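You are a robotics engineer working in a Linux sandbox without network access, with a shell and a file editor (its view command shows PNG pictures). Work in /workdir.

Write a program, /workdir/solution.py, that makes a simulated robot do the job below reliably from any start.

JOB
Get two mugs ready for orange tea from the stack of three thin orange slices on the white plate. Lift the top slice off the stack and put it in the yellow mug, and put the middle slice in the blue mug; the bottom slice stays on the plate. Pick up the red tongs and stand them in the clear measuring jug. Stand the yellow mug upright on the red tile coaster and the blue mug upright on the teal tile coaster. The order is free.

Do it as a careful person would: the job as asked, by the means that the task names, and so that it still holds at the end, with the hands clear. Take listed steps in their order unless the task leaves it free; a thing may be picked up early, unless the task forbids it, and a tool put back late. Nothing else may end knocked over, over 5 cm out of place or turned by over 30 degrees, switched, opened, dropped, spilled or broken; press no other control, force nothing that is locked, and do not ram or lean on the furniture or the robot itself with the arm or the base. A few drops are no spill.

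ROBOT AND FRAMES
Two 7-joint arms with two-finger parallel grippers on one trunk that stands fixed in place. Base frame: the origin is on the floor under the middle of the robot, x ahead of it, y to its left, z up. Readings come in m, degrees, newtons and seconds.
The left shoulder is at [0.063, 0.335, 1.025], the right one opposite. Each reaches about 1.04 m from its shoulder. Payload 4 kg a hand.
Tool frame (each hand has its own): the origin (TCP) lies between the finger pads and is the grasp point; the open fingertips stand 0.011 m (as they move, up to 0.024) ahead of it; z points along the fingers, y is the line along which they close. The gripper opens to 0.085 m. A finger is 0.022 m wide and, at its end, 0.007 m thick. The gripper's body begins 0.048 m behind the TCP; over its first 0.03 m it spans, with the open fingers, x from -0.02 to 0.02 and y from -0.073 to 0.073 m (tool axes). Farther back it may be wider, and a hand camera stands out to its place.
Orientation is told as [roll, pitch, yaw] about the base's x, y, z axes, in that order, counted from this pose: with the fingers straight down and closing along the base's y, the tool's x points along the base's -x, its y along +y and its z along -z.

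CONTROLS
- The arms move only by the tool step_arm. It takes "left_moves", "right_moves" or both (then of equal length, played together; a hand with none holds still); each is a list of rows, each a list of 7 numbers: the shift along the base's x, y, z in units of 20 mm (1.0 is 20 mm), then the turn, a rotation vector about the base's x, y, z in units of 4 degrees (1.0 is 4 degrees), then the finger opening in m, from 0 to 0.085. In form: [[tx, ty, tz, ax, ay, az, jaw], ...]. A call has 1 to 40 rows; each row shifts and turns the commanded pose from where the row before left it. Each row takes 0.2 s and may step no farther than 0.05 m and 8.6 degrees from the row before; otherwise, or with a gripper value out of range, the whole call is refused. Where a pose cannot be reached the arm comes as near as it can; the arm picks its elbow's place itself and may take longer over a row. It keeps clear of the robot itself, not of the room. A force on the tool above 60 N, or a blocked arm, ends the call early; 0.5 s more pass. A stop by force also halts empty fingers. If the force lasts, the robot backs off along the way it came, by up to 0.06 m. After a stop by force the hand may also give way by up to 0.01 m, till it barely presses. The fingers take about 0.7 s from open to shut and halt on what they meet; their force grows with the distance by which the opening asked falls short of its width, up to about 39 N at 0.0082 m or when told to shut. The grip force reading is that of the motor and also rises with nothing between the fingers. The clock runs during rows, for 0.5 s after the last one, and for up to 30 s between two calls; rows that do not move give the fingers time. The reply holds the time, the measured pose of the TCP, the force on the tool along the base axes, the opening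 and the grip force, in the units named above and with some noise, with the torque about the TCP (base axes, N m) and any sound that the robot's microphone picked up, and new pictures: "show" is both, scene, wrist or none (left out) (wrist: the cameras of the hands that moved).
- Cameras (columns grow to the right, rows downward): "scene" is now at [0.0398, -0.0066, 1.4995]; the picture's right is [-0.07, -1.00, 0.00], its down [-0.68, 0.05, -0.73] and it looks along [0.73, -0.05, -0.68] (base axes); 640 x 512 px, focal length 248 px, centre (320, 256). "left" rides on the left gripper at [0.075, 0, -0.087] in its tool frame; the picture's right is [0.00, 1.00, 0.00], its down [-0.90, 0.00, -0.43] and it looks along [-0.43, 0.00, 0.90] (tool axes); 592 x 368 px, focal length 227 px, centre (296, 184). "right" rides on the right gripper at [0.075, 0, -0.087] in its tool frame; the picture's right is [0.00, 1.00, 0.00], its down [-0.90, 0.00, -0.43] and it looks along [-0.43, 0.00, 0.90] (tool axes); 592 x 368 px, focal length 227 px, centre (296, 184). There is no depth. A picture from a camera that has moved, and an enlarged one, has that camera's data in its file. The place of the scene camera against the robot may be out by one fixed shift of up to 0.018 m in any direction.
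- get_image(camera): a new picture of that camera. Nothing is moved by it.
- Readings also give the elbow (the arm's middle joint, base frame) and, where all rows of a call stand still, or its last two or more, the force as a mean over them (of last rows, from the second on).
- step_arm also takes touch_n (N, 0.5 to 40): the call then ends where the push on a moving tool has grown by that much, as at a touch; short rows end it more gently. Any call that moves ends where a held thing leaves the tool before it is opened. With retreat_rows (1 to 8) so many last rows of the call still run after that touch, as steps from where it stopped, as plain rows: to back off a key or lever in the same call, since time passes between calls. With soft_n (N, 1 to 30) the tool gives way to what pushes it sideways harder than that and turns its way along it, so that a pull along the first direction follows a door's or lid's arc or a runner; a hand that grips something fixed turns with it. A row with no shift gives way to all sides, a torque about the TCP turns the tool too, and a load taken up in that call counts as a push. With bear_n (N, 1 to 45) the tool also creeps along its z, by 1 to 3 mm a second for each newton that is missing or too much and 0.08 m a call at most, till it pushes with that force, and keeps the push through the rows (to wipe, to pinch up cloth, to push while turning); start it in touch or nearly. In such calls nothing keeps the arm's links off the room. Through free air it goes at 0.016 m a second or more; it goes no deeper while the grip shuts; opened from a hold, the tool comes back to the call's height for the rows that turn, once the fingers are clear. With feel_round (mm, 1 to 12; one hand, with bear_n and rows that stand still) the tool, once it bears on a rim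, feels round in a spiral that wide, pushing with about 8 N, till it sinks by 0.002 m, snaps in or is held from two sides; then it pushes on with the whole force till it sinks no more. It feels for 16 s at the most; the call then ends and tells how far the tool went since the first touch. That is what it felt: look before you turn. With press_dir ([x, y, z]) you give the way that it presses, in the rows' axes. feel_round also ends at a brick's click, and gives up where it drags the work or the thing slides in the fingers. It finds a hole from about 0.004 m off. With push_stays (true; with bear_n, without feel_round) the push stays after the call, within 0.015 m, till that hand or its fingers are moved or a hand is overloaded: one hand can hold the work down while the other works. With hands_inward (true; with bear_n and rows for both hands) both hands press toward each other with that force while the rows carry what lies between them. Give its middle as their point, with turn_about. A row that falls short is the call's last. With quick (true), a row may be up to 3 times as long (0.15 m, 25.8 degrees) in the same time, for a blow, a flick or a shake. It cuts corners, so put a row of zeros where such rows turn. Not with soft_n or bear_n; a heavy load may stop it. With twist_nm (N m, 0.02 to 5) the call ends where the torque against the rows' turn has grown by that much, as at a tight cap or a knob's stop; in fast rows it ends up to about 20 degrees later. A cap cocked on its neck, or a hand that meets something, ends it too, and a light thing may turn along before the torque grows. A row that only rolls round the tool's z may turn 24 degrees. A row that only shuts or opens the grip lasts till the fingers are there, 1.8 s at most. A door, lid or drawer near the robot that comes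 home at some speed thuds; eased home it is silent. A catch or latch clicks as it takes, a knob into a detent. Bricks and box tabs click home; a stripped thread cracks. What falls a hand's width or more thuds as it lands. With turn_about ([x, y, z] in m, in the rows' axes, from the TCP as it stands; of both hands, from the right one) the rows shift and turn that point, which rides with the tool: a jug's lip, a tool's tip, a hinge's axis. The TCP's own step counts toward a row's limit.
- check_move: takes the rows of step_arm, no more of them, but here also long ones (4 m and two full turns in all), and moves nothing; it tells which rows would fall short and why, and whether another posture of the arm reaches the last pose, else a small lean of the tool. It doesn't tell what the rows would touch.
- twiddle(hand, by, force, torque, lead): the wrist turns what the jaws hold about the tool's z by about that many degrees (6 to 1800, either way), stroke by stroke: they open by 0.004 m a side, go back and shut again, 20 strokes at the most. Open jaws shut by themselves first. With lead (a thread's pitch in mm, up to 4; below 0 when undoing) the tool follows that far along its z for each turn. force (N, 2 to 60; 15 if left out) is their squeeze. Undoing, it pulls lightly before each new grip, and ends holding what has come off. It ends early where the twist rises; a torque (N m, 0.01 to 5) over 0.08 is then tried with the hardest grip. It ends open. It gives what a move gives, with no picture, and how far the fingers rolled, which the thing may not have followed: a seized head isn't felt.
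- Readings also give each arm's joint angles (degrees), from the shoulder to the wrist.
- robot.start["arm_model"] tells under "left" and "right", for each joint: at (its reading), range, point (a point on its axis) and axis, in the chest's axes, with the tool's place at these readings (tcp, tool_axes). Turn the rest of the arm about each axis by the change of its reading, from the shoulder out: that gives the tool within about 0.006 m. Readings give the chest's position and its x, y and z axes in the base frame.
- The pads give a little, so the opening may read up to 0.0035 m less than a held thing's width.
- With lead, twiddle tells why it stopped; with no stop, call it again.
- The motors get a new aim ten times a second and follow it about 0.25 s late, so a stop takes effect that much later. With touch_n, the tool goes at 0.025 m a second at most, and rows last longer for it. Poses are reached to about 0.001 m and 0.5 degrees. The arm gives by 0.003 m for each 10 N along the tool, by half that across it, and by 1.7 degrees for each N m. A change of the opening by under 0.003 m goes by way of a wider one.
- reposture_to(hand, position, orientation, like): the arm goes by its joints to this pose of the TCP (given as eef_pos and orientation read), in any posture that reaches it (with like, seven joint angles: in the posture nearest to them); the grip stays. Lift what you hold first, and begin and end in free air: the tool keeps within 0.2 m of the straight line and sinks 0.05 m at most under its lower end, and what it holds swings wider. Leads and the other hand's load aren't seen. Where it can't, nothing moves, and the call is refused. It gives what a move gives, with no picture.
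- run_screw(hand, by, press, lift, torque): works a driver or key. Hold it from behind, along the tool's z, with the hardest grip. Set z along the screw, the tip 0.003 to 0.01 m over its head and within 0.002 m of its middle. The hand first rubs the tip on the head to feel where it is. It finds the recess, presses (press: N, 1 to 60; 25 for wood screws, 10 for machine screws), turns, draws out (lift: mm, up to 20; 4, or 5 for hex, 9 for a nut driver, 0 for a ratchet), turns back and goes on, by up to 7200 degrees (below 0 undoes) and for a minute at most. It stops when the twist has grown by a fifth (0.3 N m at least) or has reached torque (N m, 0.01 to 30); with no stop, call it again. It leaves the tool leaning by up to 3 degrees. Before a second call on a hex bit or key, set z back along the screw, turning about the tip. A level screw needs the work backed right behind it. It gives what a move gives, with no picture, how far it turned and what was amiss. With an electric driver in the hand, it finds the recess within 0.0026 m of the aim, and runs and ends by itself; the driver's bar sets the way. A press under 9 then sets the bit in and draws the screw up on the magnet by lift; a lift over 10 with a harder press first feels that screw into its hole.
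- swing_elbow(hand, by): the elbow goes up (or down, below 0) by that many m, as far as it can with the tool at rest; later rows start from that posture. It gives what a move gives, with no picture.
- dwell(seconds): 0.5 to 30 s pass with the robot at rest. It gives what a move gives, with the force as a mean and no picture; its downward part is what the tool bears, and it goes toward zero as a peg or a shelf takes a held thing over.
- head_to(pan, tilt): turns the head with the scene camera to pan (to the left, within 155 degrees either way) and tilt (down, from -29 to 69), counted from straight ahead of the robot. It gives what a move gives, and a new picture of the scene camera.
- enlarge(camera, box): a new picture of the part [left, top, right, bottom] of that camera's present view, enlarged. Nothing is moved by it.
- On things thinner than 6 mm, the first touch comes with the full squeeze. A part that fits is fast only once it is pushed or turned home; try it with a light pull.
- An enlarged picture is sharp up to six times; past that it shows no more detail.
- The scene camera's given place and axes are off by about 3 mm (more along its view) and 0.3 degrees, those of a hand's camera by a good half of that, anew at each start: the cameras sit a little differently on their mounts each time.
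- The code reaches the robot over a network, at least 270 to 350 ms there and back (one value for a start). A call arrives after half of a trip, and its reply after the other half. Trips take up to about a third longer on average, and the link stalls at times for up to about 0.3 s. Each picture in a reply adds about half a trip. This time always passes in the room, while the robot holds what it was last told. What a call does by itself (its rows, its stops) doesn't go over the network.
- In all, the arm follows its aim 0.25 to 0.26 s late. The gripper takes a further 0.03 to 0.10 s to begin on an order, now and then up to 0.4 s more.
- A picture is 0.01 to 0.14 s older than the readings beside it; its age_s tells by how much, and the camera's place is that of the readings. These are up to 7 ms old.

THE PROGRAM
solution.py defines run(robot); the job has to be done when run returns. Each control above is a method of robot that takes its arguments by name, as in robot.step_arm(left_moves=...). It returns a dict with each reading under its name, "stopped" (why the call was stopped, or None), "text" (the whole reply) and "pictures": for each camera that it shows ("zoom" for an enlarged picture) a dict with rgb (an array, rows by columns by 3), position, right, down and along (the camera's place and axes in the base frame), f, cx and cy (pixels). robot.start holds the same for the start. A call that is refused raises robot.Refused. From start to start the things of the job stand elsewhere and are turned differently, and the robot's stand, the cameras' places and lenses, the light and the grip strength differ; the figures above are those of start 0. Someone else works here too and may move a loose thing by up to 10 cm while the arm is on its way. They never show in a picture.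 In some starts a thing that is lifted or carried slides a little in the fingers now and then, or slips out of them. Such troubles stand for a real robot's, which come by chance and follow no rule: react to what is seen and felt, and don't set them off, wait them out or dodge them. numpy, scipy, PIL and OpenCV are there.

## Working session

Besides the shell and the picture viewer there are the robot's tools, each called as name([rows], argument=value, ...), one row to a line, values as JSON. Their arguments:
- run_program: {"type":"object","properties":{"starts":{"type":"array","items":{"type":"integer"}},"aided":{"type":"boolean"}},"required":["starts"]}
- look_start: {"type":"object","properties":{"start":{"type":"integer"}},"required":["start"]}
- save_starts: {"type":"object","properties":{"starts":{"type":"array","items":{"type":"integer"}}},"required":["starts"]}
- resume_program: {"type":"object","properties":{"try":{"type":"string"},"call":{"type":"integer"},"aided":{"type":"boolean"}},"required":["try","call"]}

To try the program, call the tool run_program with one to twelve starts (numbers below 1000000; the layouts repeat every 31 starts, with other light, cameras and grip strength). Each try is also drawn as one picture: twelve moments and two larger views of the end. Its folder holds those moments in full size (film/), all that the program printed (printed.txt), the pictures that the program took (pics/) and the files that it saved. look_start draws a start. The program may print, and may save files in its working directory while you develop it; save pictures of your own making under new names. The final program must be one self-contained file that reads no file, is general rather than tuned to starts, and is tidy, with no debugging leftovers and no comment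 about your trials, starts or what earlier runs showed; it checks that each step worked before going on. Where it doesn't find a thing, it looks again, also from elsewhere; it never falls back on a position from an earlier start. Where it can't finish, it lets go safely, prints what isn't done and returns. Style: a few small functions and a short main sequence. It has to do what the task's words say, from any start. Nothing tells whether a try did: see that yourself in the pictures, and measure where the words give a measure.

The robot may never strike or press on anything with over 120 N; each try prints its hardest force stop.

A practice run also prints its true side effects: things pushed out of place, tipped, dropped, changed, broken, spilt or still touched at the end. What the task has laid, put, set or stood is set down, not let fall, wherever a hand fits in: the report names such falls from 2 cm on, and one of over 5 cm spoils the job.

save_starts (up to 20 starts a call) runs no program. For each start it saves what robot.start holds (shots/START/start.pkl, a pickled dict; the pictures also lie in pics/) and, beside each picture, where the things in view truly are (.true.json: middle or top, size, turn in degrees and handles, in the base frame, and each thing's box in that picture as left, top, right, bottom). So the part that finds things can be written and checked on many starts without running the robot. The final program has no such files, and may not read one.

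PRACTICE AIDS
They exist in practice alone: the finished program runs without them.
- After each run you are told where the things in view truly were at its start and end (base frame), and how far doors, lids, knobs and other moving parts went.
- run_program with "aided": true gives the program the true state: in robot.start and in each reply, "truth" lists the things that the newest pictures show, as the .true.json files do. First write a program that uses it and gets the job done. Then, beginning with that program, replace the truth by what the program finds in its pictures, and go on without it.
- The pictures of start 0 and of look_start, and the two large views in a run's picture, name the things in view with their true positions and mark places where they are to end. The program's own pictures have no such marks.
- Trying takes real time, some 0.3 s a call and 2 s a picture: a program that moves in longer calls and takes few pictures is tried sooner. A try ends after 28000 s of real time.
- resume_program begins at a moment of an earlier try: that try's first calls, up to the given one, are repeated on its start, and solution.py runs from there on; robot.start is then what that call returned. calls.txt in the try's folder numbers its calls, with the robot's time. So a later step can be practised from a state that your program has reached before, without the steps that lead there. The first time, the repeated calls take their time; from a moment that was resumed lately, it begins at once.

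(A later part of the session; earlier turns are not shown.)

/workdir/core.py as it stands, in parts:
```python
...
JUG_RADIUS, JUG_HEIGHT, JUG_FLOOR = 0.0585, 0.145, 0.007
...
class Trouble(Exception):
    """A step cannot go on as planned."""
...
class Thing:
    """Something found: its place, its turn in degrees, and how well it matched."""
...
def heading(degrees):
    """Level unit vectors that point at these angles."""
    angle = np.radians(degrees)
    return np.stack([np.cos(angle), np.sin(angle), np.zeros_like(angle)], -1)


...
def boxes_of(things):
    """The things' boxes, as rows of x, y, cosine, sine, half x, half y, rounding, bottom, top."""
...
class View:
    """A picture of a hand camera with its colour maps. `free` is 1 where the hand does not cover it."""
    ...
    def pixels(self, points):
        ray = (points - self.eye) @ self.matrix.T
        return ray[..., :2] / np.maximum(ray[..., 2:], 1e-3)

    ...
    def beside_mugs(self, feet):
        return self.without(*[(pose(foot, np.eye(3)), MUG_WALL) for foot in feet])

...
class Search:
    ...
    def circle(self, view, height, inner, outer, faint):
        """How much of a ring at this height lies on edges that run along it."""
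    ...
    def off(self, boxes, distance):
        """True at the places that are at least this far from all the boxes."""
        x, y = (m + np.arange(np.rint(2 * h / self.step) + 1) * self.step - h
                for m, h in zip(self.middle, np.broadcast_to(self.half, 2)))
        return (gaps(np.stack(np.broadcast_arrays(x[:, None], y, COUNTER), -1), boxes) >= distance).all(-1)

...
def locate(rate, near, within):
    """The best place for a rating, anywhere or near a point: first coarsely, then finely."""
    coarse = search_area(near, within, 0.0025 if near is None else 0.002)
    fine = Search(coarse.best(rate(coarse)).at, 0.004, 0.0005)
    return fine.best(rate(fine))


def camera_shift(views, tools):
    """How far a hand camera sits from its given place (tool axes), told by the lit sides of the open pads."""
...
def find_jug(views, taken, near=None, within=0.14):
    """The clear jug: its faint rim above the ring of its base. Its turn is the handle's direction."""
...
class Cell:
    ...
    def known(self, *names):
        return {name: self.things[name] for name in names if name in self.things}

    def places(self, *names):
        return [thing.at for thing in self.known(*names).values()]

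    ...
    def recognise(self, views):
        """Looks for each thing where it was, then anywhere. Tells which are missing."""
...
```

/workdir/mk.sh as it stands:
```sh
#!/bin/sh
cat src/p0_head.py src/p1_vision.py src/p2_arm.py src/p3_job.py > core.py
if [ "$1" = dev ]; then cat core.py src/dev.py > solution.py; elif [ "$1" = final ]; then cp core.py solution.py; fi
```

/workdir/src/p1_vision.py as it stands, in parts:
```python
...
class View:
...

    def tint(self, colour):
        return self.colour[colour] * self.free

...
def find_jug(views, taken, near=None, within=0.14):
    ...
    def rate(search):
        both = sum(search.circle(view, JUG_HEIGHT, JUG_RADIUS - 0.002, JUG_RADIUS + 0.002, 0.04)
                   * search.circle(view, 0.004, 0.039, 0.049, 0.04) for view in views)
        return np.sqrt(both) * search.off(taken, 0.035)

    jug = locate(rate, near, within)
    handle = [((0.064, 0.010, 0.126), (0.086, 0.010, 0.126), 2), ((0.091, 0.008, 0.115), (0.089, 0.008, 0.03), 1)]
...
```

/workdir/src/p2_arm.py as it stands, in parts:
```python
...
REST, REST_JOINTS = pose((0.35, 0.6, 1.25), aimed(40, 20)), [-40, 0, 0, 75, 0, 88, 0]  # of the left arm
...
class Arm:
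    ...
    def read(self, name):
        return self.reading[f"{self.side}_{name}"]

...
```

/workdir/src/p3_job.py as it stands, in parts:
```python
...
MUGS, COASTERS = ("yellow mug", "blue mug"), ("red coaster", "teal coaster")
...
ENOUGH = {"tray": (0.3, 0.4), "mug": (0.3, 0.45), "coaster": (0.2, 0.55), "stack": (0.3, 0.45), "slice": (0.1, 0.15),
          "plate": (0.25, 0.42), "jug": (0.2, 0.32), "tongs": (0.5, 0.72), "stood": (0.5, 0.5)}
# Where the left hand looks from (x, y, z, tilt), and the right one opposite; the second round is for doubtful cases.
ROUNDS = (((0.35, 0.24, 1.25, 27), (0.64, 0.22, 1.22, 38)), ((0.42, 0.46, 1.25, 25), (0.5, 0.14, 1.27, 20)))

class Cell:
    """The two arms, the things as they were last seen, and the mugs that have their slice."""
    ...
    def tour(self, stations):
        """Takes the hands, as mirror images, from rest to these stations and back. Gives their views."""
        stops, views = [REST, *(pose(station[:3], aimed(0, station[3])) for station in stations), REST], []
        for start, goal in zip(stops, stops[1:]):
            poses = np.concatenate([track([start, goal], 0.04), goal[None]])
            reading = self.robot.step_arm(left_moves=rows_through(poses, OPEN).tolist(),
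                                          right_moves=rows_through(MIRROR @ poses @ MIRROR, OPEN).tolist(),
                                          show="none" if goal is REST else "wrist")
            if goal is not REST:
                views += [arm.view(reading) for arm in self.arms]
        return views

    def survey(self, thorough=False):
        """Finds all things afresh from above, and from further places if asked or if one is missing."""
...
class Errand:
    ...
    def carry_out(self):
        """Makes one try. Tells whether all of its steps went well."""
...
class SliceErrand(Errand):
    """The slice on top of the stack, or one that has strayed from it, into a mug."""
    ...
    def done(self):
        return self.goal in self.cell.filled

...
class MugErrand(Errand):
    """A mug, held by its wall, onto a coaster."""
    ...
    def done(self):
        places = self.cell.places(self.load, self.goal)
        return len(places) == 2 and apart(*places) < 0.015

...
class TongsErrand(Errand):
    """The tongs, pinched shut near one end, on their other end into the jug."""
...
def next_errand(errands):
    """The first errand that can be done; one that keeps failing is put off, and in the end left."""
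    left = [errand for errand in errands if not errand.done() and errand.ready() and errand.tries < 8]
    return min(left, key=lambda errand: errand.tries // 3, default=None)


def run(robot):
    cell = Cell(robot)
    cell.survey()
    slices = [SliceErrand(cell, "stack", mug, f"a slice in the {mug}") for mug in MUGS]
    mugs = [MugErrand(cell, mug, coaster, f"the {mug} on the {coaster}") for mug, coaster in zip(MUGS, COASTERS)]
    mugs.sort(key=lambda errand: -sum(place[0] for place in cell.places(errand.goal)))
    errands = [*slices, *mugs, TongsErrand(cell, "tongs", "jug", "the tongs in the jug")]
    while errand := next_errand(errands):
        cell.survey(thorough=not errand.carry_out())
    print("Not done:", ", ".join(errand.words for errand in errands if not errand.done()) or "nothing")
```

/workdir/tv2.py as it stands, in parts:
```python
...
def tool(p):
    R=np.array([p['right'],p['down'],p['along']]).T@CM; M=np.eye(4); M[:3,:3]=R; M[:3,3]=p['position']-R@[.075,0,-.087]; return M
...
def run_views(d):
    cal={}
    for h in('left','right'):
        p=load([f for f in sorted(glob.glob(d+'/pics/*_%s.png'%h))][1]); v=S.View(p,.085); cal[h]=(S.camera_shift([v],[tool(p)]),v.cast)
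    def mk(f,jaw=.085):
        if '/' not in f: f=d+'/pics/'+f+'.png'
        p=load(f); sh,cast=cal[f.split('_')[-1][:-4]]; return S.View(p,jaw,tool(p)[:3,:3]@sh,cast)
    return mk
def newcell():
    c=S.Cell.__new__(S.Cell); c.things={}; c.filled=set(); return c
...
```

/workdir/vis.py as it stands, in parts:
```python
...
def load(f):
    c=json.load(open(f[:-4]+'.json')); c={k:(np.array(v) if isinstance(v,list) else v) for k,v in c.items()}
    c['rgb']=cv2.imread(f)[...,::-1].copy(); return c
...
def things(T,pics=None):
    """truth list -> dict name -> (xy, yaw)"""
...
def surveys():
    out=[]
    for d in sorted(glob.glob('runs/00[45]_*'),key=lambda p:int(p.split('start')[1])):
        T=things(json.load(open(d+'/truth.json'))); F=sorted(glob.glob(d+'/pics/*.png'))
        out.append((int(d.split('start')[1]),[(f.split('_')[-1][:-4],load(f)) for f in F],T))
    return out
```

View /workdir/v/j.png

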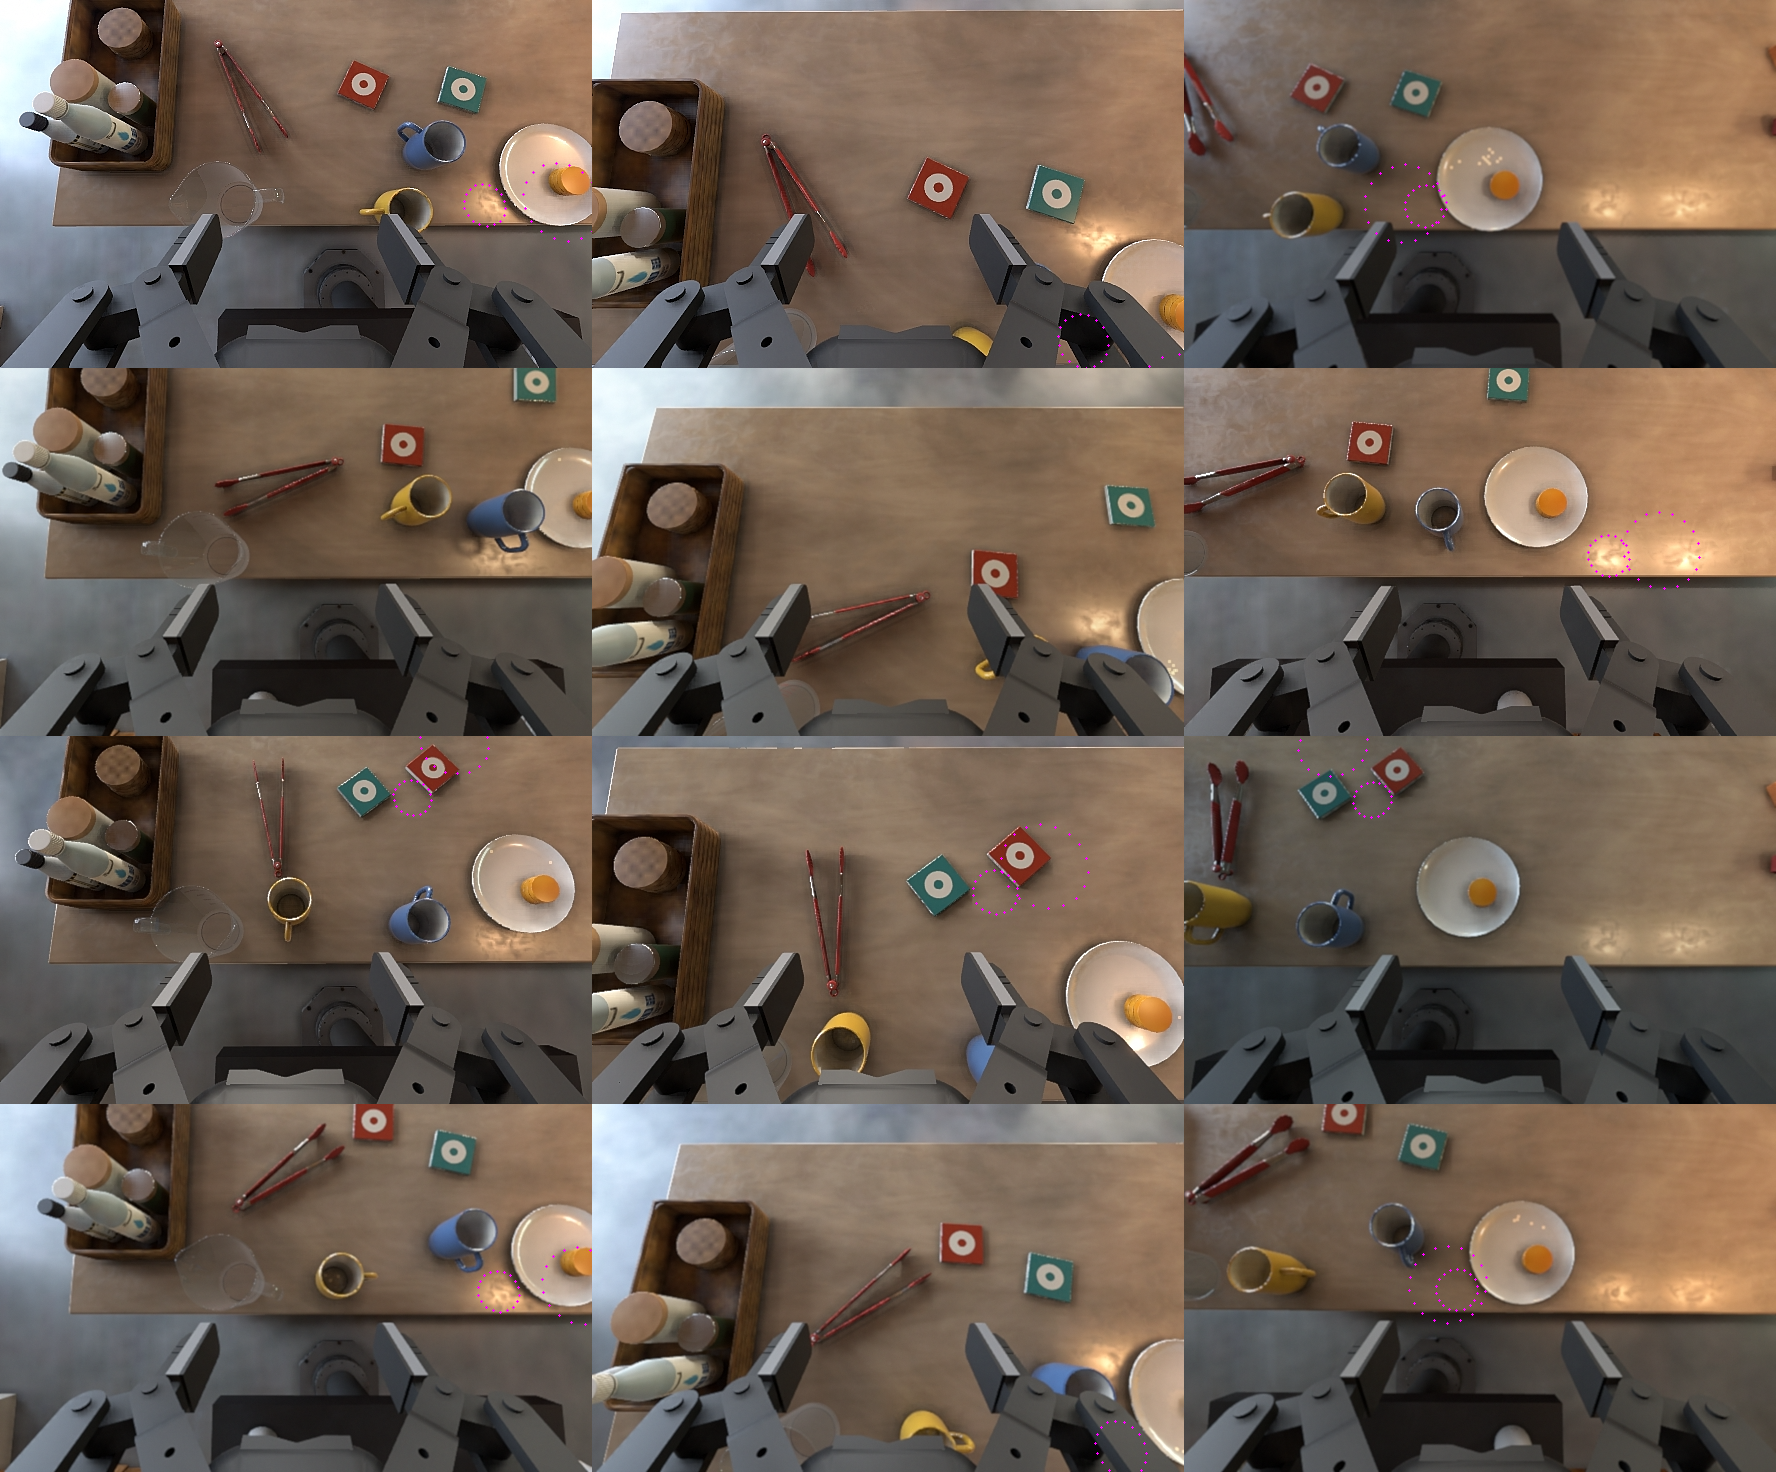

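```bash
cd /workdir && cat > t7.py <<'EOF'
from tv2 import *
import copy
D=[]
for s,P,T in surveys():
    vs=[]
    for h in('left','right'):
        ps=[p for c,p in P[3:] if c==h][:2]; v=S.View(ps[0],.085); sh=S.camera_shift([v],[tool(ps[0])])
        vs+=[S.View(p,.085,tool(p)[:3,:3]@sh,v.cast) for p in ps]
    c=newcell(); c.recognise(vs); J=S.Thing(np.append(T['jug'][0],.875),T['jug'][1]); c.things['jug']=J
    D.append((s,[v.beside_mugs(c.places(*S.MUGS)) for v in vs],c,J))
def rate(search,views,taken,faint):
    both=sum(search.circle(v,S.JUG_HEIGHT,.0565,.0605,faint)*search.circle(v,.004,.039,.049,faint) for v in views)
    return np.sqrt(both)*search.off(taken,.035)
for sig,faint in((0,.04),(2,.04),(2,.025),(1.2,.025),(1.2,.015),(3.5,.03)):
    out=[]
    for s,vs,c,J in D:
        ws=[]
        for v in vs:
            w=copy.copy(v)
            if sig: w.log=v.log-cv2.GaussianBlur(v.log,(0,0),sig)
            ws.append(w)
        t=S.locate(lambda se: rate(se,ws,S.boxes_of(c.known('tray','plate',*S.MUGS,*S.COASTERS)),faint),J.at,.01)
        f=S.locate(lambda se: rate(se,ws,S.boxes_of(c.known('tray','plate','jug',*S.MUGS,*S.COASTERS)),faint),None,0)
        out.append((t.match,f.match))
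    o=np.array(out); print(sig,faint,' '.join('%.0f/%.0f'%tuple(100*x) for x in o),'min ratio %.2f'%(o[:,0]/o[:,1]).min(),flush=True)
EOF
python3 t7.py
```

```text
0 0.04 60/25 37/28 40/21 61/19 59/29 72/24 48/20 60/18 29/20 65/19 54/24 38/33 64/22 62/19 42/29 62/19 min ratio 1.15
2 0.04 43/16 32/20 33/18 51/20 50/19 54/18 41/21 39/14 28/16 55/15 45/14 29/17 59/16 54/17 38/21 51/13 min ratio 1.58
2 0.025 53/18 35/21 38/20 58/22 57/23 66/19 47/22 49/19 33/17 64/16 53/16 36/17 65/15 64/19 43/24 61/15 min ratio 1.70
1.2 0.025 42/16 32/18 33/18 51/19 49/19 52/17 40/19 37/14 29/14 52/14 45/16 29/16 55/15 56/17 37/20 51/13 min ratio 1.78
1.2 0.015 52/17 35/19 39/20 57/21 56/21 64/18 47/19 45/18 33/15 59/15 52/17 36/18 60/16 64/19 42/22 59/15 min ratio 1.78
3.5 0.03 58/20 35/25 39/21 61/23 60/26 71/21 49/22 54/19 34/18 68/19 54/18 38/27 67/19 63/17 43/28 63/18 min ratio 1.39
```

```bash
cd /workdir && python3 - <<'EOF'
p='src/p1_vision.py'; s=open(p).read()
s=s.replace('''    def tint(self, colour):''','''    def sharpened(self):
        """This view with only its thin lines and edges left, and not its patches of light."""
        view = copy(self)
        view.log = self.log - cv2.GaussianBlur(self.log, (0, 0), 1.2)
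        return view

    def tint(self, colour):''')
s=s.replace('''        both = sum(search.circle(view, JUG_HEIGHT, JUG_RADIUS - 0.002, JUG_RADIUS + 0.002, 0.04)
                   * search.circle(view, 0.004, 0.039, 0.049, 0.04) for view in views)
        return np.sqrt(both) * search.off(taken, 0.035)

''','''        both = sum(search.circle(view, JUG_HEIGHT, JUG_RADIUS - 0.002, JUG_RADIUS + 0.002, 0.015)
                   * search.circle(view, 0.004, 0.039, 0.049, 0.015) for view in sharp)
        return np.sqrt(both) * search.off(taken, 0.035)

    sharp = [view.sharpened() for view in views]
''')
open(p,'w').write(s)
p='src/p3_job.py'; s=open(p).read()
s=s.replace('"jug": (0.2, 0.32)','"jug": (0.18, 0.28)')
s=s.replace('''ROUNDS = (((0.35, 0.24, 1.25, 27), (0.64, 0.22, 1.22, 38)), ((0.42, 0.46, 1.25, 25), (0.5, 0.14, 1.27, 20)))''',
'''ROUNDS = (((0.36, 0.44, 1.25, 20), (0.35, 0.2, 1.25, 27), (0.64, 0.22, 1.22, 38)),
          ((0.56, 0.46, 1.25, 30), (0.48, 0.14, 1.27, 20)))''')
s=s.replace('''                                          show="none" if goal is REST else "wrist")
''','''                                          show="none" if goal is REST else "wrist")
            if reading["stopped"]:
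                raise Trouble(f"the arms were stopped: {reading['stopped']}")
''')
a=s.index('def run(robot):')
s=s[:a]+'''def run(robot):
    cell = Cell(robot)
    slices = [SliceErrand(cell, "stack", mug, f"a slice in the {mug}") for mug in MUGS]
    mugs = [MugErrand(cell, mug, coaster, f"the {mug} on the {coaster}") for mug, coaster in zip(MUGS, COASTERS)]
    tongs = TongsErrand(cell, "tongs", "jug", "the tongs in the jug")
    try:
        cell.survey()
        mugs.sort(key=lambda errand: -sum(place[0] for place in cell.places(errand.goal)))
        while errand := next_errand([*slices, *mugs, tongs]):
            cell.survey(thorough=not errand.carry_out())
    except (Trouble, robot.Refused) as trouble:
        print(f"Giving up: {trouble}.")
    print("Not done:", ", ".join(errand.words for errand in (*slices, *mugs, tongs) if not errand.done()) or "nothing")
'''
open(p,'w').write(s)
EOF
./mk.sh dev && python3 -c "import solution" && python3 lg.py 007_start2 0 400 -b | grep -n -A14 "tongs in the jug" | head -60; ls runs/007_start2/pics | grep -v scene | tr '\n' ' '
```

```text
76:ERRAND the tongs in the jug
77- PLAN left 2.37 [0.665 0.358 0.906] az28 t25 xaz28 0.4s
78- PLAN right 5.63 [0.657 0.343 0.908] az50 t50 xaz-174 0.4s
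79- T measuring jug [0.496, 0.326, 0.947] yaw -84.0 tilt 0 [0.875, 1.02] tool [-137.7 -49.1 -15.0]
80- PLAN left 2.46 [0.667 0.357 0.906] az29 t25 xaz29 0.4s
81- T tongs [0.696, 0.373, 0.89] yaw -158.0 tilt 0 [0.875, 0.905] tool [23.7 -0.6 29.3]
82- T tongs [0.695, 0.374, 0.929] yaw -159.0 tilt 0 [0.914, 0.944] tool [23.5 -1.8 28.7]
83- PLACE [0.457 0.357 1.06 ] az-75 t48 xaz105
84- T tongs [0.593, 0.354, 1.148] yaw -144.0 tilt 21 [1.091, 1.204] tool [24.3 -1.9 29.1]
85- F jug [0.4955 0.339 0.875 ] -81 m0.37 d[45.0 -42.0 0.0] 0.1s
86- PLACE [0.457 0.357 1.06 ] az-75 t48 xaz105
87- T tongs [0.453, 0.348, 1.19] yaw -102.0 tilt 73 [1.055, 1.325] tool [24.1 -2.0 29.4]
88-141 t432 l 39 touch [0.461 0.36 1.038] err [-6.0 -5.4 151.8] jaw 0.000 w 0.0109 g 24 F [0 1 -1] TOUCH r10
89- T tongs [0.454, 0.349, 1.153] yaw -96.0 tilt 70 [1.02, 1.286] tool [23.8 -2.4 28.9]
90- T tongs [0.455, 0.353, 1.19] yaw -96.0 tilt 70 [1.056, 1.323] tool [24.3 -2.3 28.1]
--
98:ERRAND the tongs in the jug
99- PLAN left 2.84 [0.668 0.358 0.906] az28 t15 xaz28 0.2s
100- PLAN right 107.18 [0.662 0.344 0.909] az58 t42 xaz12 0.2s
101- PLAN left 2.88 [0.667 0.356 0.906] az29 t15 xaz29 0.2s
102- T tongs [0.695, 0.371, 0.89] yaw -157.0 tilt 0 [0.875, 0.905] tool [27.3 -0.7 24.5]
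103- T tongs [0.694, 0.373, 0.89] yaw -159.0 tilt 0 [0.875, 0.905] tool [27.4 -2.4 24.3]
104- T tongs [0.695, 0.373, 0.929] yaw -159.0 tilt 0 [0.914, 0.944] tool [27.6 -2.2 24.8]
105- PLACE [0.499 0.315 1.057] az-75 t58 xaz105
106- T tongs [0.64, 0.363, 1.107] yaw -144.0 tilt 21 [1.05, 1.164] tool [27.5 -2.3 24.6]
107- PLACE [0.501 0.317 1.057] az-75 t58 xaz105
108- T tongs [0.498, 0.312, 1.186] yaw -100.0 tilt 73 [1.051, 1.32] tool [27.1 -2.2 24.2]
109-168 t521 l 39 touch [0.503 0.316 1.037] err [-0.1 1.8 20.2] jaw 0.000 w 0.0109 g 24 F [0 0 -2] TOUCH r36
110- T tongs [0.502, 0.312, 1.02] yaw -98.0 tilt 72 [0.886, 1.155] tool [28.2 -1.9 24.1]
111- T tongs [0.519, 0.316, 1.007] yaw -76.0 tilt 60 [0.882, 1.132] tool [39.1 15.6 31.3]
112-END {}
000_left.json 000_left.png 000_right.json 000_right.png 006_left.json 006_left.png 009_left.json 009_left.png 013_right.json 013_right.png 015_right.json 015_right.png 019_right.json 019_right.png 025_right.json 025_right.png 031_left.json 031_left.png 033_left.json 033_left.png 038_right.json 038_right.png 040_right.json 040_right.png 044_right.json 044_right.png 050_right.json 050_right.png 057_right.json 057_right.png 060_right.json 060_right.png 063_right.json 063_right.png 068_left.json 068_left.png 071_left.json 071_left.png 075_right.json 075_right.png 077_right.json 077_right.png 080_right.json 080_right.png 085_left.json 085_left.png 088_left.json 088_left.png 091_right.json 091_right.png 094_right.json 094_right.png 097_right.json 097_right.png 104_right.json 104_right.png 111_left.json 111_left.png 113_left.json 113_left.png 117_right.json 117_right.png 119_right.json 119_right.png 122_right.json 122_right.png 129_right.json 129_right.png 136_left.json 136_left.png 138_left.json 138_left.png 142_right.json 142_right.png 144_right.json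 144_right.png 147_left.json 147_left.png 154_left.json 154_left.png 164_left.json 164_left.png 166_left.json 166_left.png 169_right.json 169_right.png 172_right.json 172_right.png 175_left.json 175_left.png 182_left.json 182_left.png 190_left.json 190_left.png 192_left.json 192_left.png 195_right.json 195_right.png 197_right.json 197_right.png 201_right.json 201_right.png 210_left.json 210_left.png 212_left.json 212_left.png 215_right.json 215_right.png 217_right.json 217_right.png 220_right.json 220_right.png 225_left.json 225_left.png 227_left.json 227_left.png 230_right.json 230_right.png 232_right.json 232_right.png 235_right.json 235_right.png 240_left.json 240_left.png 242_left.json 242_left.png 245_right.json 245_right.png 247_right.json 247_right.png 
```

```bash
cd /workdir && cat > t8.py <<'EOF'
from tv2 import *
import json
for st in (0,2,9,4):
    d='runs/007_start%d'%st; mk=run_views(d); L=open(d+'/log.txt').read().split('\n')
    n=0; on=False; jug=None; out=[]
    for l in L:
        m=re.match(r'(\d+) t\d+ (\w) .*jaw (\S+)',l)
        if l.startswith('ERRAND'): on='tongs' in l
        if l.startswith('END'): on=False
        mm=re.search(r'T measuring jug \[(\S+), (\S+), .*yaw (\S+)',l)
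        if mm: jug=np.array([float(mm[1]),float(mm[2]),.875])-.014*S.heading(float(mm[3]))
        if m and on:
            f='%s/pics/%03d_%s.png'%(d,int(m[1]),{'l':'left','r':'right'}[m[2]])
            if os.path.exists(f) and len(out)<4:
                v=mk(f,float(m[3])); o=S.find_jug([v],np.zeros((0,9),'f'),jug); o2=S.find_jug([v],S.boxes_of({'jug':S.Thing(jug)}),jug)
                out.append(f); print(st,f[-13:],m[3],np.round(1000*(o.at-jug)[:2]),'%.2f next %.2f'%(o.match,o2.match),'dist %.2f'%np.linalg.norm(v.eye-jug))
EOF
python3 t8.py
```

```text
0 /184_left.png 0.014 [-4. -2.] 0.44 next 0.15 dist 0.50
0 /186_left.png 0.000 [ 96. 118.] 0.07 next 0.07 dist 0.48
0 /195_left.png 0.085 [-2.  4.] 0.34 next 0.13 dist 0.54
0 /223_left.png 0.000 [-4. -2.] 0.42 next 0.15 dist 0.50
2 /136_left.png 0.000 [-45.  42.] 0.48 next 0.16 dist 0.52
2 /138_left.png 0.000 [144.  36.] 0.17 next 0.17 dist 0.50
2 /147_left.png 0.085 [121. 144.] 0.06 next 0.06 dist 0.28
2 /164_left.png 0.000 [-3.  1.] 0.46 next 0.22 dist 0.51
9 /248_left.png 0.059 [-3. -1.] 0.43 next 0.22 dist 0.53
9 /250_left.png 0.059 [143. -96.] 0.11 next 0.11 dist 0.53
9 /259_left.png 0.060 [-2. -2.] 0.51 next 0.16 dist 0.49
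9 /261_left.png 0.085 [-3. -5.] 0.37 next 0.17 dist 0.63
4 /141_left.png 0.085 [-3.  2.] 0.48 next 0.13 dist 0.54
4 /143_left.png 0.085 [-2.  1.] 0.38 next 0.15 dist 0.54
4 /172_left.png 0.000 [-3.  1.] 0.49 next 0.13 dist 0.54
4 /174_left.png 0.000 [-2. -1.] 0.46 next 0.18 dist 0.54
```

```bash
cd /workdir && python3 lg.py 007_start2 134 148 | cut -c1-170; python3 - <<'EOF'
import cv2,numpy as np
f=['runs/007_start2/pics/136_left.png','runs/007_start2/pics/138_left.png','runs/007_start0/pics/186_left.png','runs/007_start9/pics/250_left.png']
im=[cv2.imread('/workdir/'+x) for x in f]
cv2.imwrite('/workdir/v/j.png',np.vstack([np.hstack(im[:2]),np.hstack(im[2:])]))
EOF
```

```text
134 t412 l 9 touch [0.67 0.359 0.902] err [-3.9 -2.8 3.8] jaw 0.078 w 0.0785 g 0 F [0 0 0]
135 t415 l 5 [0.67 0.359 0.902] err [-4.0 -2.9 4.3] jaw 0.014 w 0.0158 g 3 F [-1 -1 1]
 T tongs [0.696, 0.373, 0.89] yaw -158.0 tilt 0 [0.875, 0.905] tool [23.7 -0.6 29.3]
136 t417 l 2 [0.67 0.359 0.902] err [-4.0 -3.2 4.1] jaw 0.000 w 0.0109 g 24 F [0 -1 1]
137 t419 l 6 [0.67 0.359 0.942] err [-4.0 -2.8 2.8] jaw 0.000 w 0.0109 g 24 F [0 -0 -1]
 T tongs [0.695, 0.374, 0.929] yaw -159.0 tilt 0 [0.914, 0.944] tool [23.5 -1.8 28.7]
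 PLACE [0.457 0.357 1.06 ] az-75 t48 xaz105
138 t424 l 15 [0.575 0.338 1.17 ] err [-3.2 -2.5 3.7] jaw 0.000 w 0.0109 g 24 F [-0 -1 -2]
 T tongs [0.593, 0.354, 1.148] yaw -144.0 tilt 21 [1.091, 1.204] tool [24.3 -1.9 29.1]
139 t425 l 1 [0.575 0.338 1.17 ] err [-3.2 -2.5 3.5] jaw 0.000 w 0.0109 g 23 F [-0 1 -1]
 F yellow mug [0.7221 0.1067 0.883 ] 84 m0.70 d[0.0 -0.5 0.0] 0.1s
 F blue mug [ 0.7086 -0.1186 0.883 ] 52 m0.71 d[-0.5 -1.0 0.0] 0.1s
 F teal coaster [ 0.71 -0.114 0.875] 73 m0.27 d[3.0 1.0 0.0] 0.1s
 F jug [0.4955 0.339 0.875 ] -81 m0.37 d[45.0 -42.0 0.0] 0.1s
 PLACE [0.457 0.357 1.06 ] az-75 t48 xaz105
140 t430 l 14 [0.457 0.357 1.225] err [-3.7 -3.1 2.2] jaw 0.000 w 0.0109 g 24 F [0 0 -2]
 T tongs [0.453, 0.348, 1.19] yaw -102.0 tilt 73 [1.055, 1.325] tool [24.1 -2.0 29.4]
141 t432 l 39 touch [0.461 0.36 1.038] err [-6.0 -5.4 151.8] jaw 0.000 w 0.0109 g 24 F [0 1 -1] TOUCH r10
 T tongs [0.454, 0.349, 1.153] yaw -96.0 tilt 70 [1.02, 1.286] tool [23.8 -2.4 28.9]
142 t434 l 4 [0.457 0.357 1.225] err [-0.8 0.9 1.5] jaw 0.000 w 0.0109 g 24 F [1 0 -2]
 T tongs [0.455, 0.353, 1.19] yaw -96.0 tilt 70 [1.056, 1.323] tool [24.3 -2.3 28.1]
TROUBLE the tongs do not come down on the jug's floor
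143 t441 l 26 [0.667 0.357 0.946] err [-0.6 -0.6 1.1] jaw 0.000 w 0.0109 g 23 F [-0 -0 -1]
 T tongs [0.695, 0.374, 0.931] yaw -160.0 tilt 2 [0.91, 0.952] tool [24.0 -1.6 28.7]
144 t445 l 19 touch [0.667 0.358 0.895] err [-0.7 -0.9 11.6] jaw 0.000 w 0.0109 g 24 F [-1 -0 -0] TOUCH r16
 T tongs [0.696, 0.375, 0.89] yaw -159.0 tilt 0 [0.875, 0.905] tool [24.3 -1.9 29.5]
145 t448 l 2 [0.667 0.357 0.906] err [0.0 0.0 0.5] jaw 0.085 w 0.0848 g 0 F [-0 -0 0]
 T tongs [0.701, 0.358, 0.89] yaw -151.0 tilt 0 [0.875, 0.905] tool [20.7 15.5 28.3]
146 t451 l 14 [0.618 0.33 1.024] err [-0.7 0.3 -0.2] jaw 0.085 w 0.0848 g 0 F [0 -0 0]
147 t455 l 13 [0.35 0.6 1.25] err [0.4 2.1 5.2] jaw 0.085 w 0.0848 g 0 F [-1 0 0]
END {}
```

View /workdir/v/j.png

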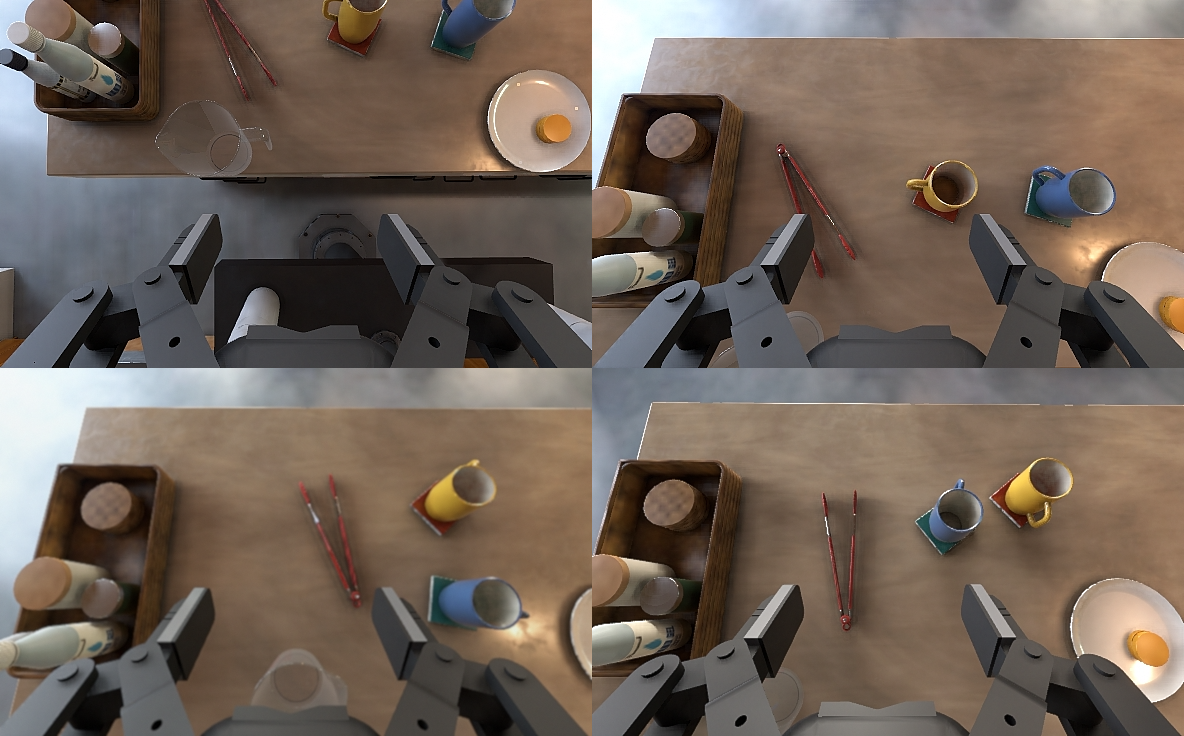

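```bash
cd /workdir && cat > t8.py <<'EOF'
from tv2 import *
import json
ims=[]
for st,nums in ((0,None),(2,None),(9,None),(4,None)):
    d='runs/007_start%d'%st; mk=run_views(d); L=open(d+'/log.txt').read().split('\n')
    jug=None; on=False; looks=[]; seen=0
    for l in L:
        m=re.match(r'(\d+) t\d+ (\w) 1 +\[(.*?)\].*jaw (\S+)',l)
        if l.startswith('ERRAND'): on='tongs' in l
        if l.startswith('END'): on=False
        mm=re.search(r'T measuring jug \[(\S+), (\S+), .*yaw (\S+)',l)
        if mm: jug=np.array([float(mm[1]),float(mm[2]),.875])-.014*S.heading(float(mm[3]))
        if m and on and float(m[4])==0: looks.append((np.array(m[3].split(),float),m[2],jug))
    for at,h,jug in looks[:2]:
        F=glob.glob(d+'/pics/*_%s.png'%{'l':'left','r':'right'}[h])
        f=min(F,key=lambda f:np.linalg.norm(tool({k:np.array(v) for k,v in json.load(open(f[:-3]+'json')).items() if isinstance(v,list)})[:3,3]-at))
        v=mk(f,0.0); o=S.find_jug([v],np.zeros((0,9),'f'),jug); o2=S.find_jug([v],S.boxes_of({'jug':S.Thing(jug)}),jug)
        print(st,f[-13:],np.round(1000*(o.at-jug)[:2]),'%.2f next %.2f'%(o.match,o2.match),'dist %.2f'%np.linalg.norm(v.eye-jug))
        im=cv2.imread(f)
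        for r,z in ((.0585,.145),(.044,.004)):
            for q in v.pixels(jug+S.heading(np.arange(0,360,20.))*r+z*S.UP):
                if abs(q).max()<2000: cv2.circle(im,tuple(int(x) for x in q),1,(255,0,255),-1)
        ims.append(im)
while len(ims)%3: ims.append(ims[0]*0)
cv2.imwrite('v/j.png',np.vstack([np.hstack(ims[i:i+3]) for i in range(0,len(ims),3)]))
EOF
python3 t8.py
```

```text
0 /289_left.png [-3. -3.] 0.34 next 0.14 dist 0.40
0 /251_left.png [-3. -3.] 0.32 next 0.13 dist 0.40
2 /154_left.png [0. 1.] 0.39 next 0.10 dist 0.41
2 /182_left.png [-1.  1.] 0.32 next 0.09 dist 0.39
9 /276_left.png [132.  66.] 0.14 next 0.14 dist 0.39
4 /190_left.png [122. -47.] 0.10 next 0.10 dist 0.54
```

View /workdir/v/j.png

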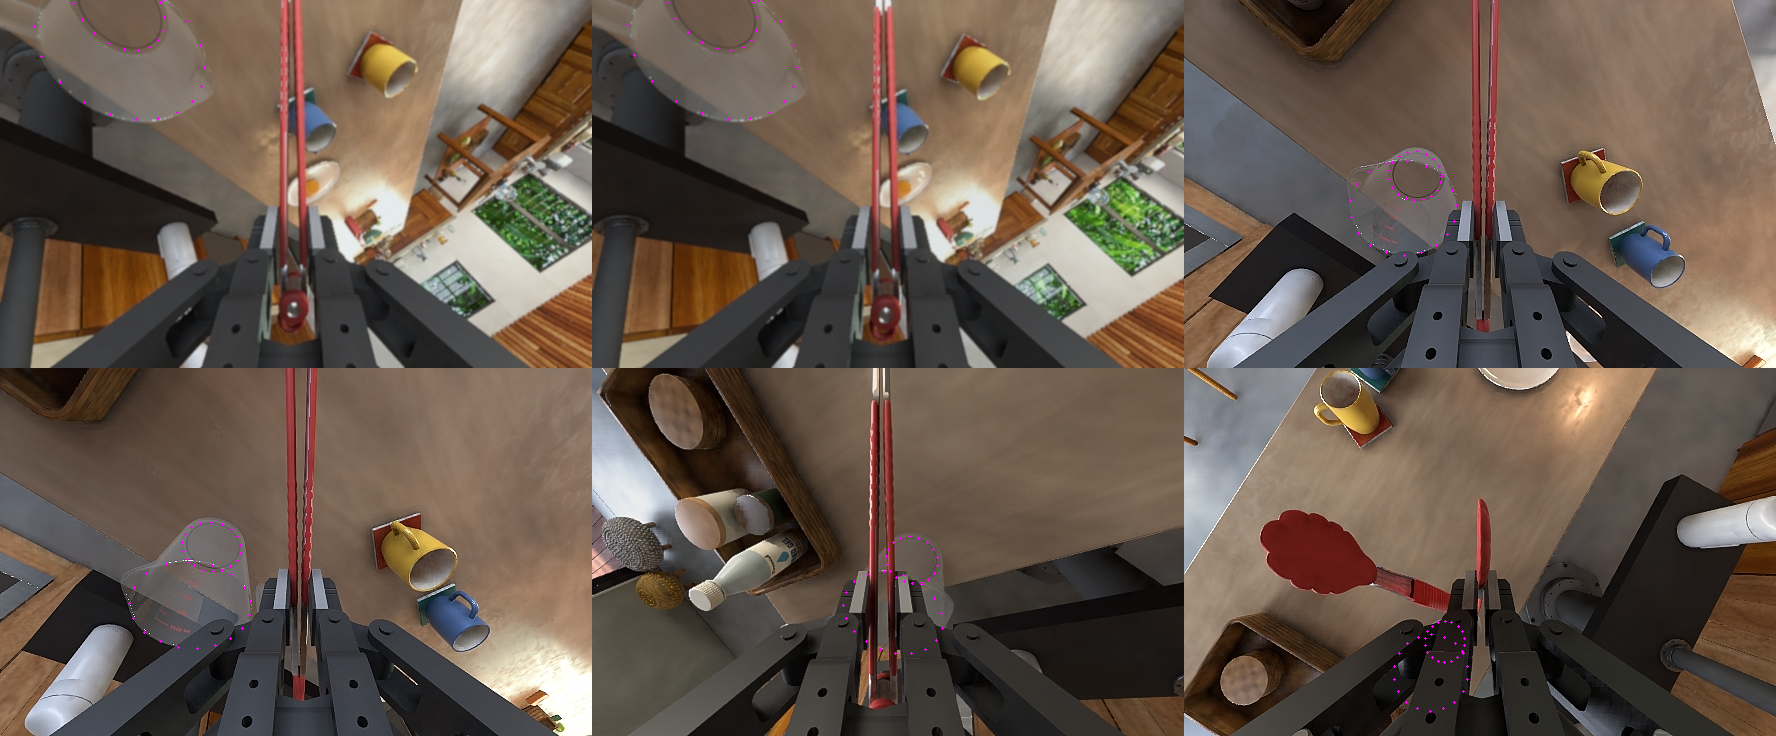

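```bash
cd /workdir && cat > t9.py <<'EOF'
from tv2 import *
import json
ims=[]
for st,h in ((0,'289'),(2,'154'),(2,'182'),(9,'276'),(4,'190')):
    d='runs/007_start%d'%st
    F=sorted(glob.glob(d+'/pics/*_scene.png')); F=[f for f in F if int(f.split('/')[-1][:3])>int(h)][:2]
    for f in F:
        p=load(f); v=S.View(p,.085,0,np.zeros(2)); v.free[:]=1
        o=S.find_jug([v],np.zeros((0,9),'f'),np.array([.5,.33,.875])); print(f,np.round(o.at,3),'%.2f'%o.match)
        ims.append(cv2.resize(cv2.imread(f)[130:400,40:400],None,fx=1.3,fy=1.3,interpolation=cv2.INTER_CUBIC))
while len(ims)%4: ims.append(ims[0]*0)
cv2.imwrite('v/j.png',np.vstack([np.hstack(ims[i:i+4]) for i in range(0,len(ims),4)]))
EOF
python3 t9.py
```

```text
runs/007_start0/pics/290_scene.png [0.51  0.214 0.875] 0.22
runs/007_start0/pics/291_scene.png [0.512 0.214 0.875] 0.29
runs/007_start2/pics/155_scene.png [0.47  0.322 0.875] 0.28
runs/007_start2/pics/156_scene.png [0.476 0.335 0.875] 0.23
runs/007_start2/pics/183_scene.png [0.474 0.334 0.875] 0.27
runs/007_start2/pics/184_scene.png [0.466 0.33  0.875] 0.22
runs/007_start9/pics/277_scene.png [0.47  0.412 0.875] 0.21
runs/007_start9/pics/278_scene.png [0.476 0.422 0.875] 0.19
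runs/007_start4/pics/191_scene.png [0.5   0.239 0.875] 0.30
runs/007_start4/pics/192_scene.png [0.502 0.236 0.875] 0.23
```

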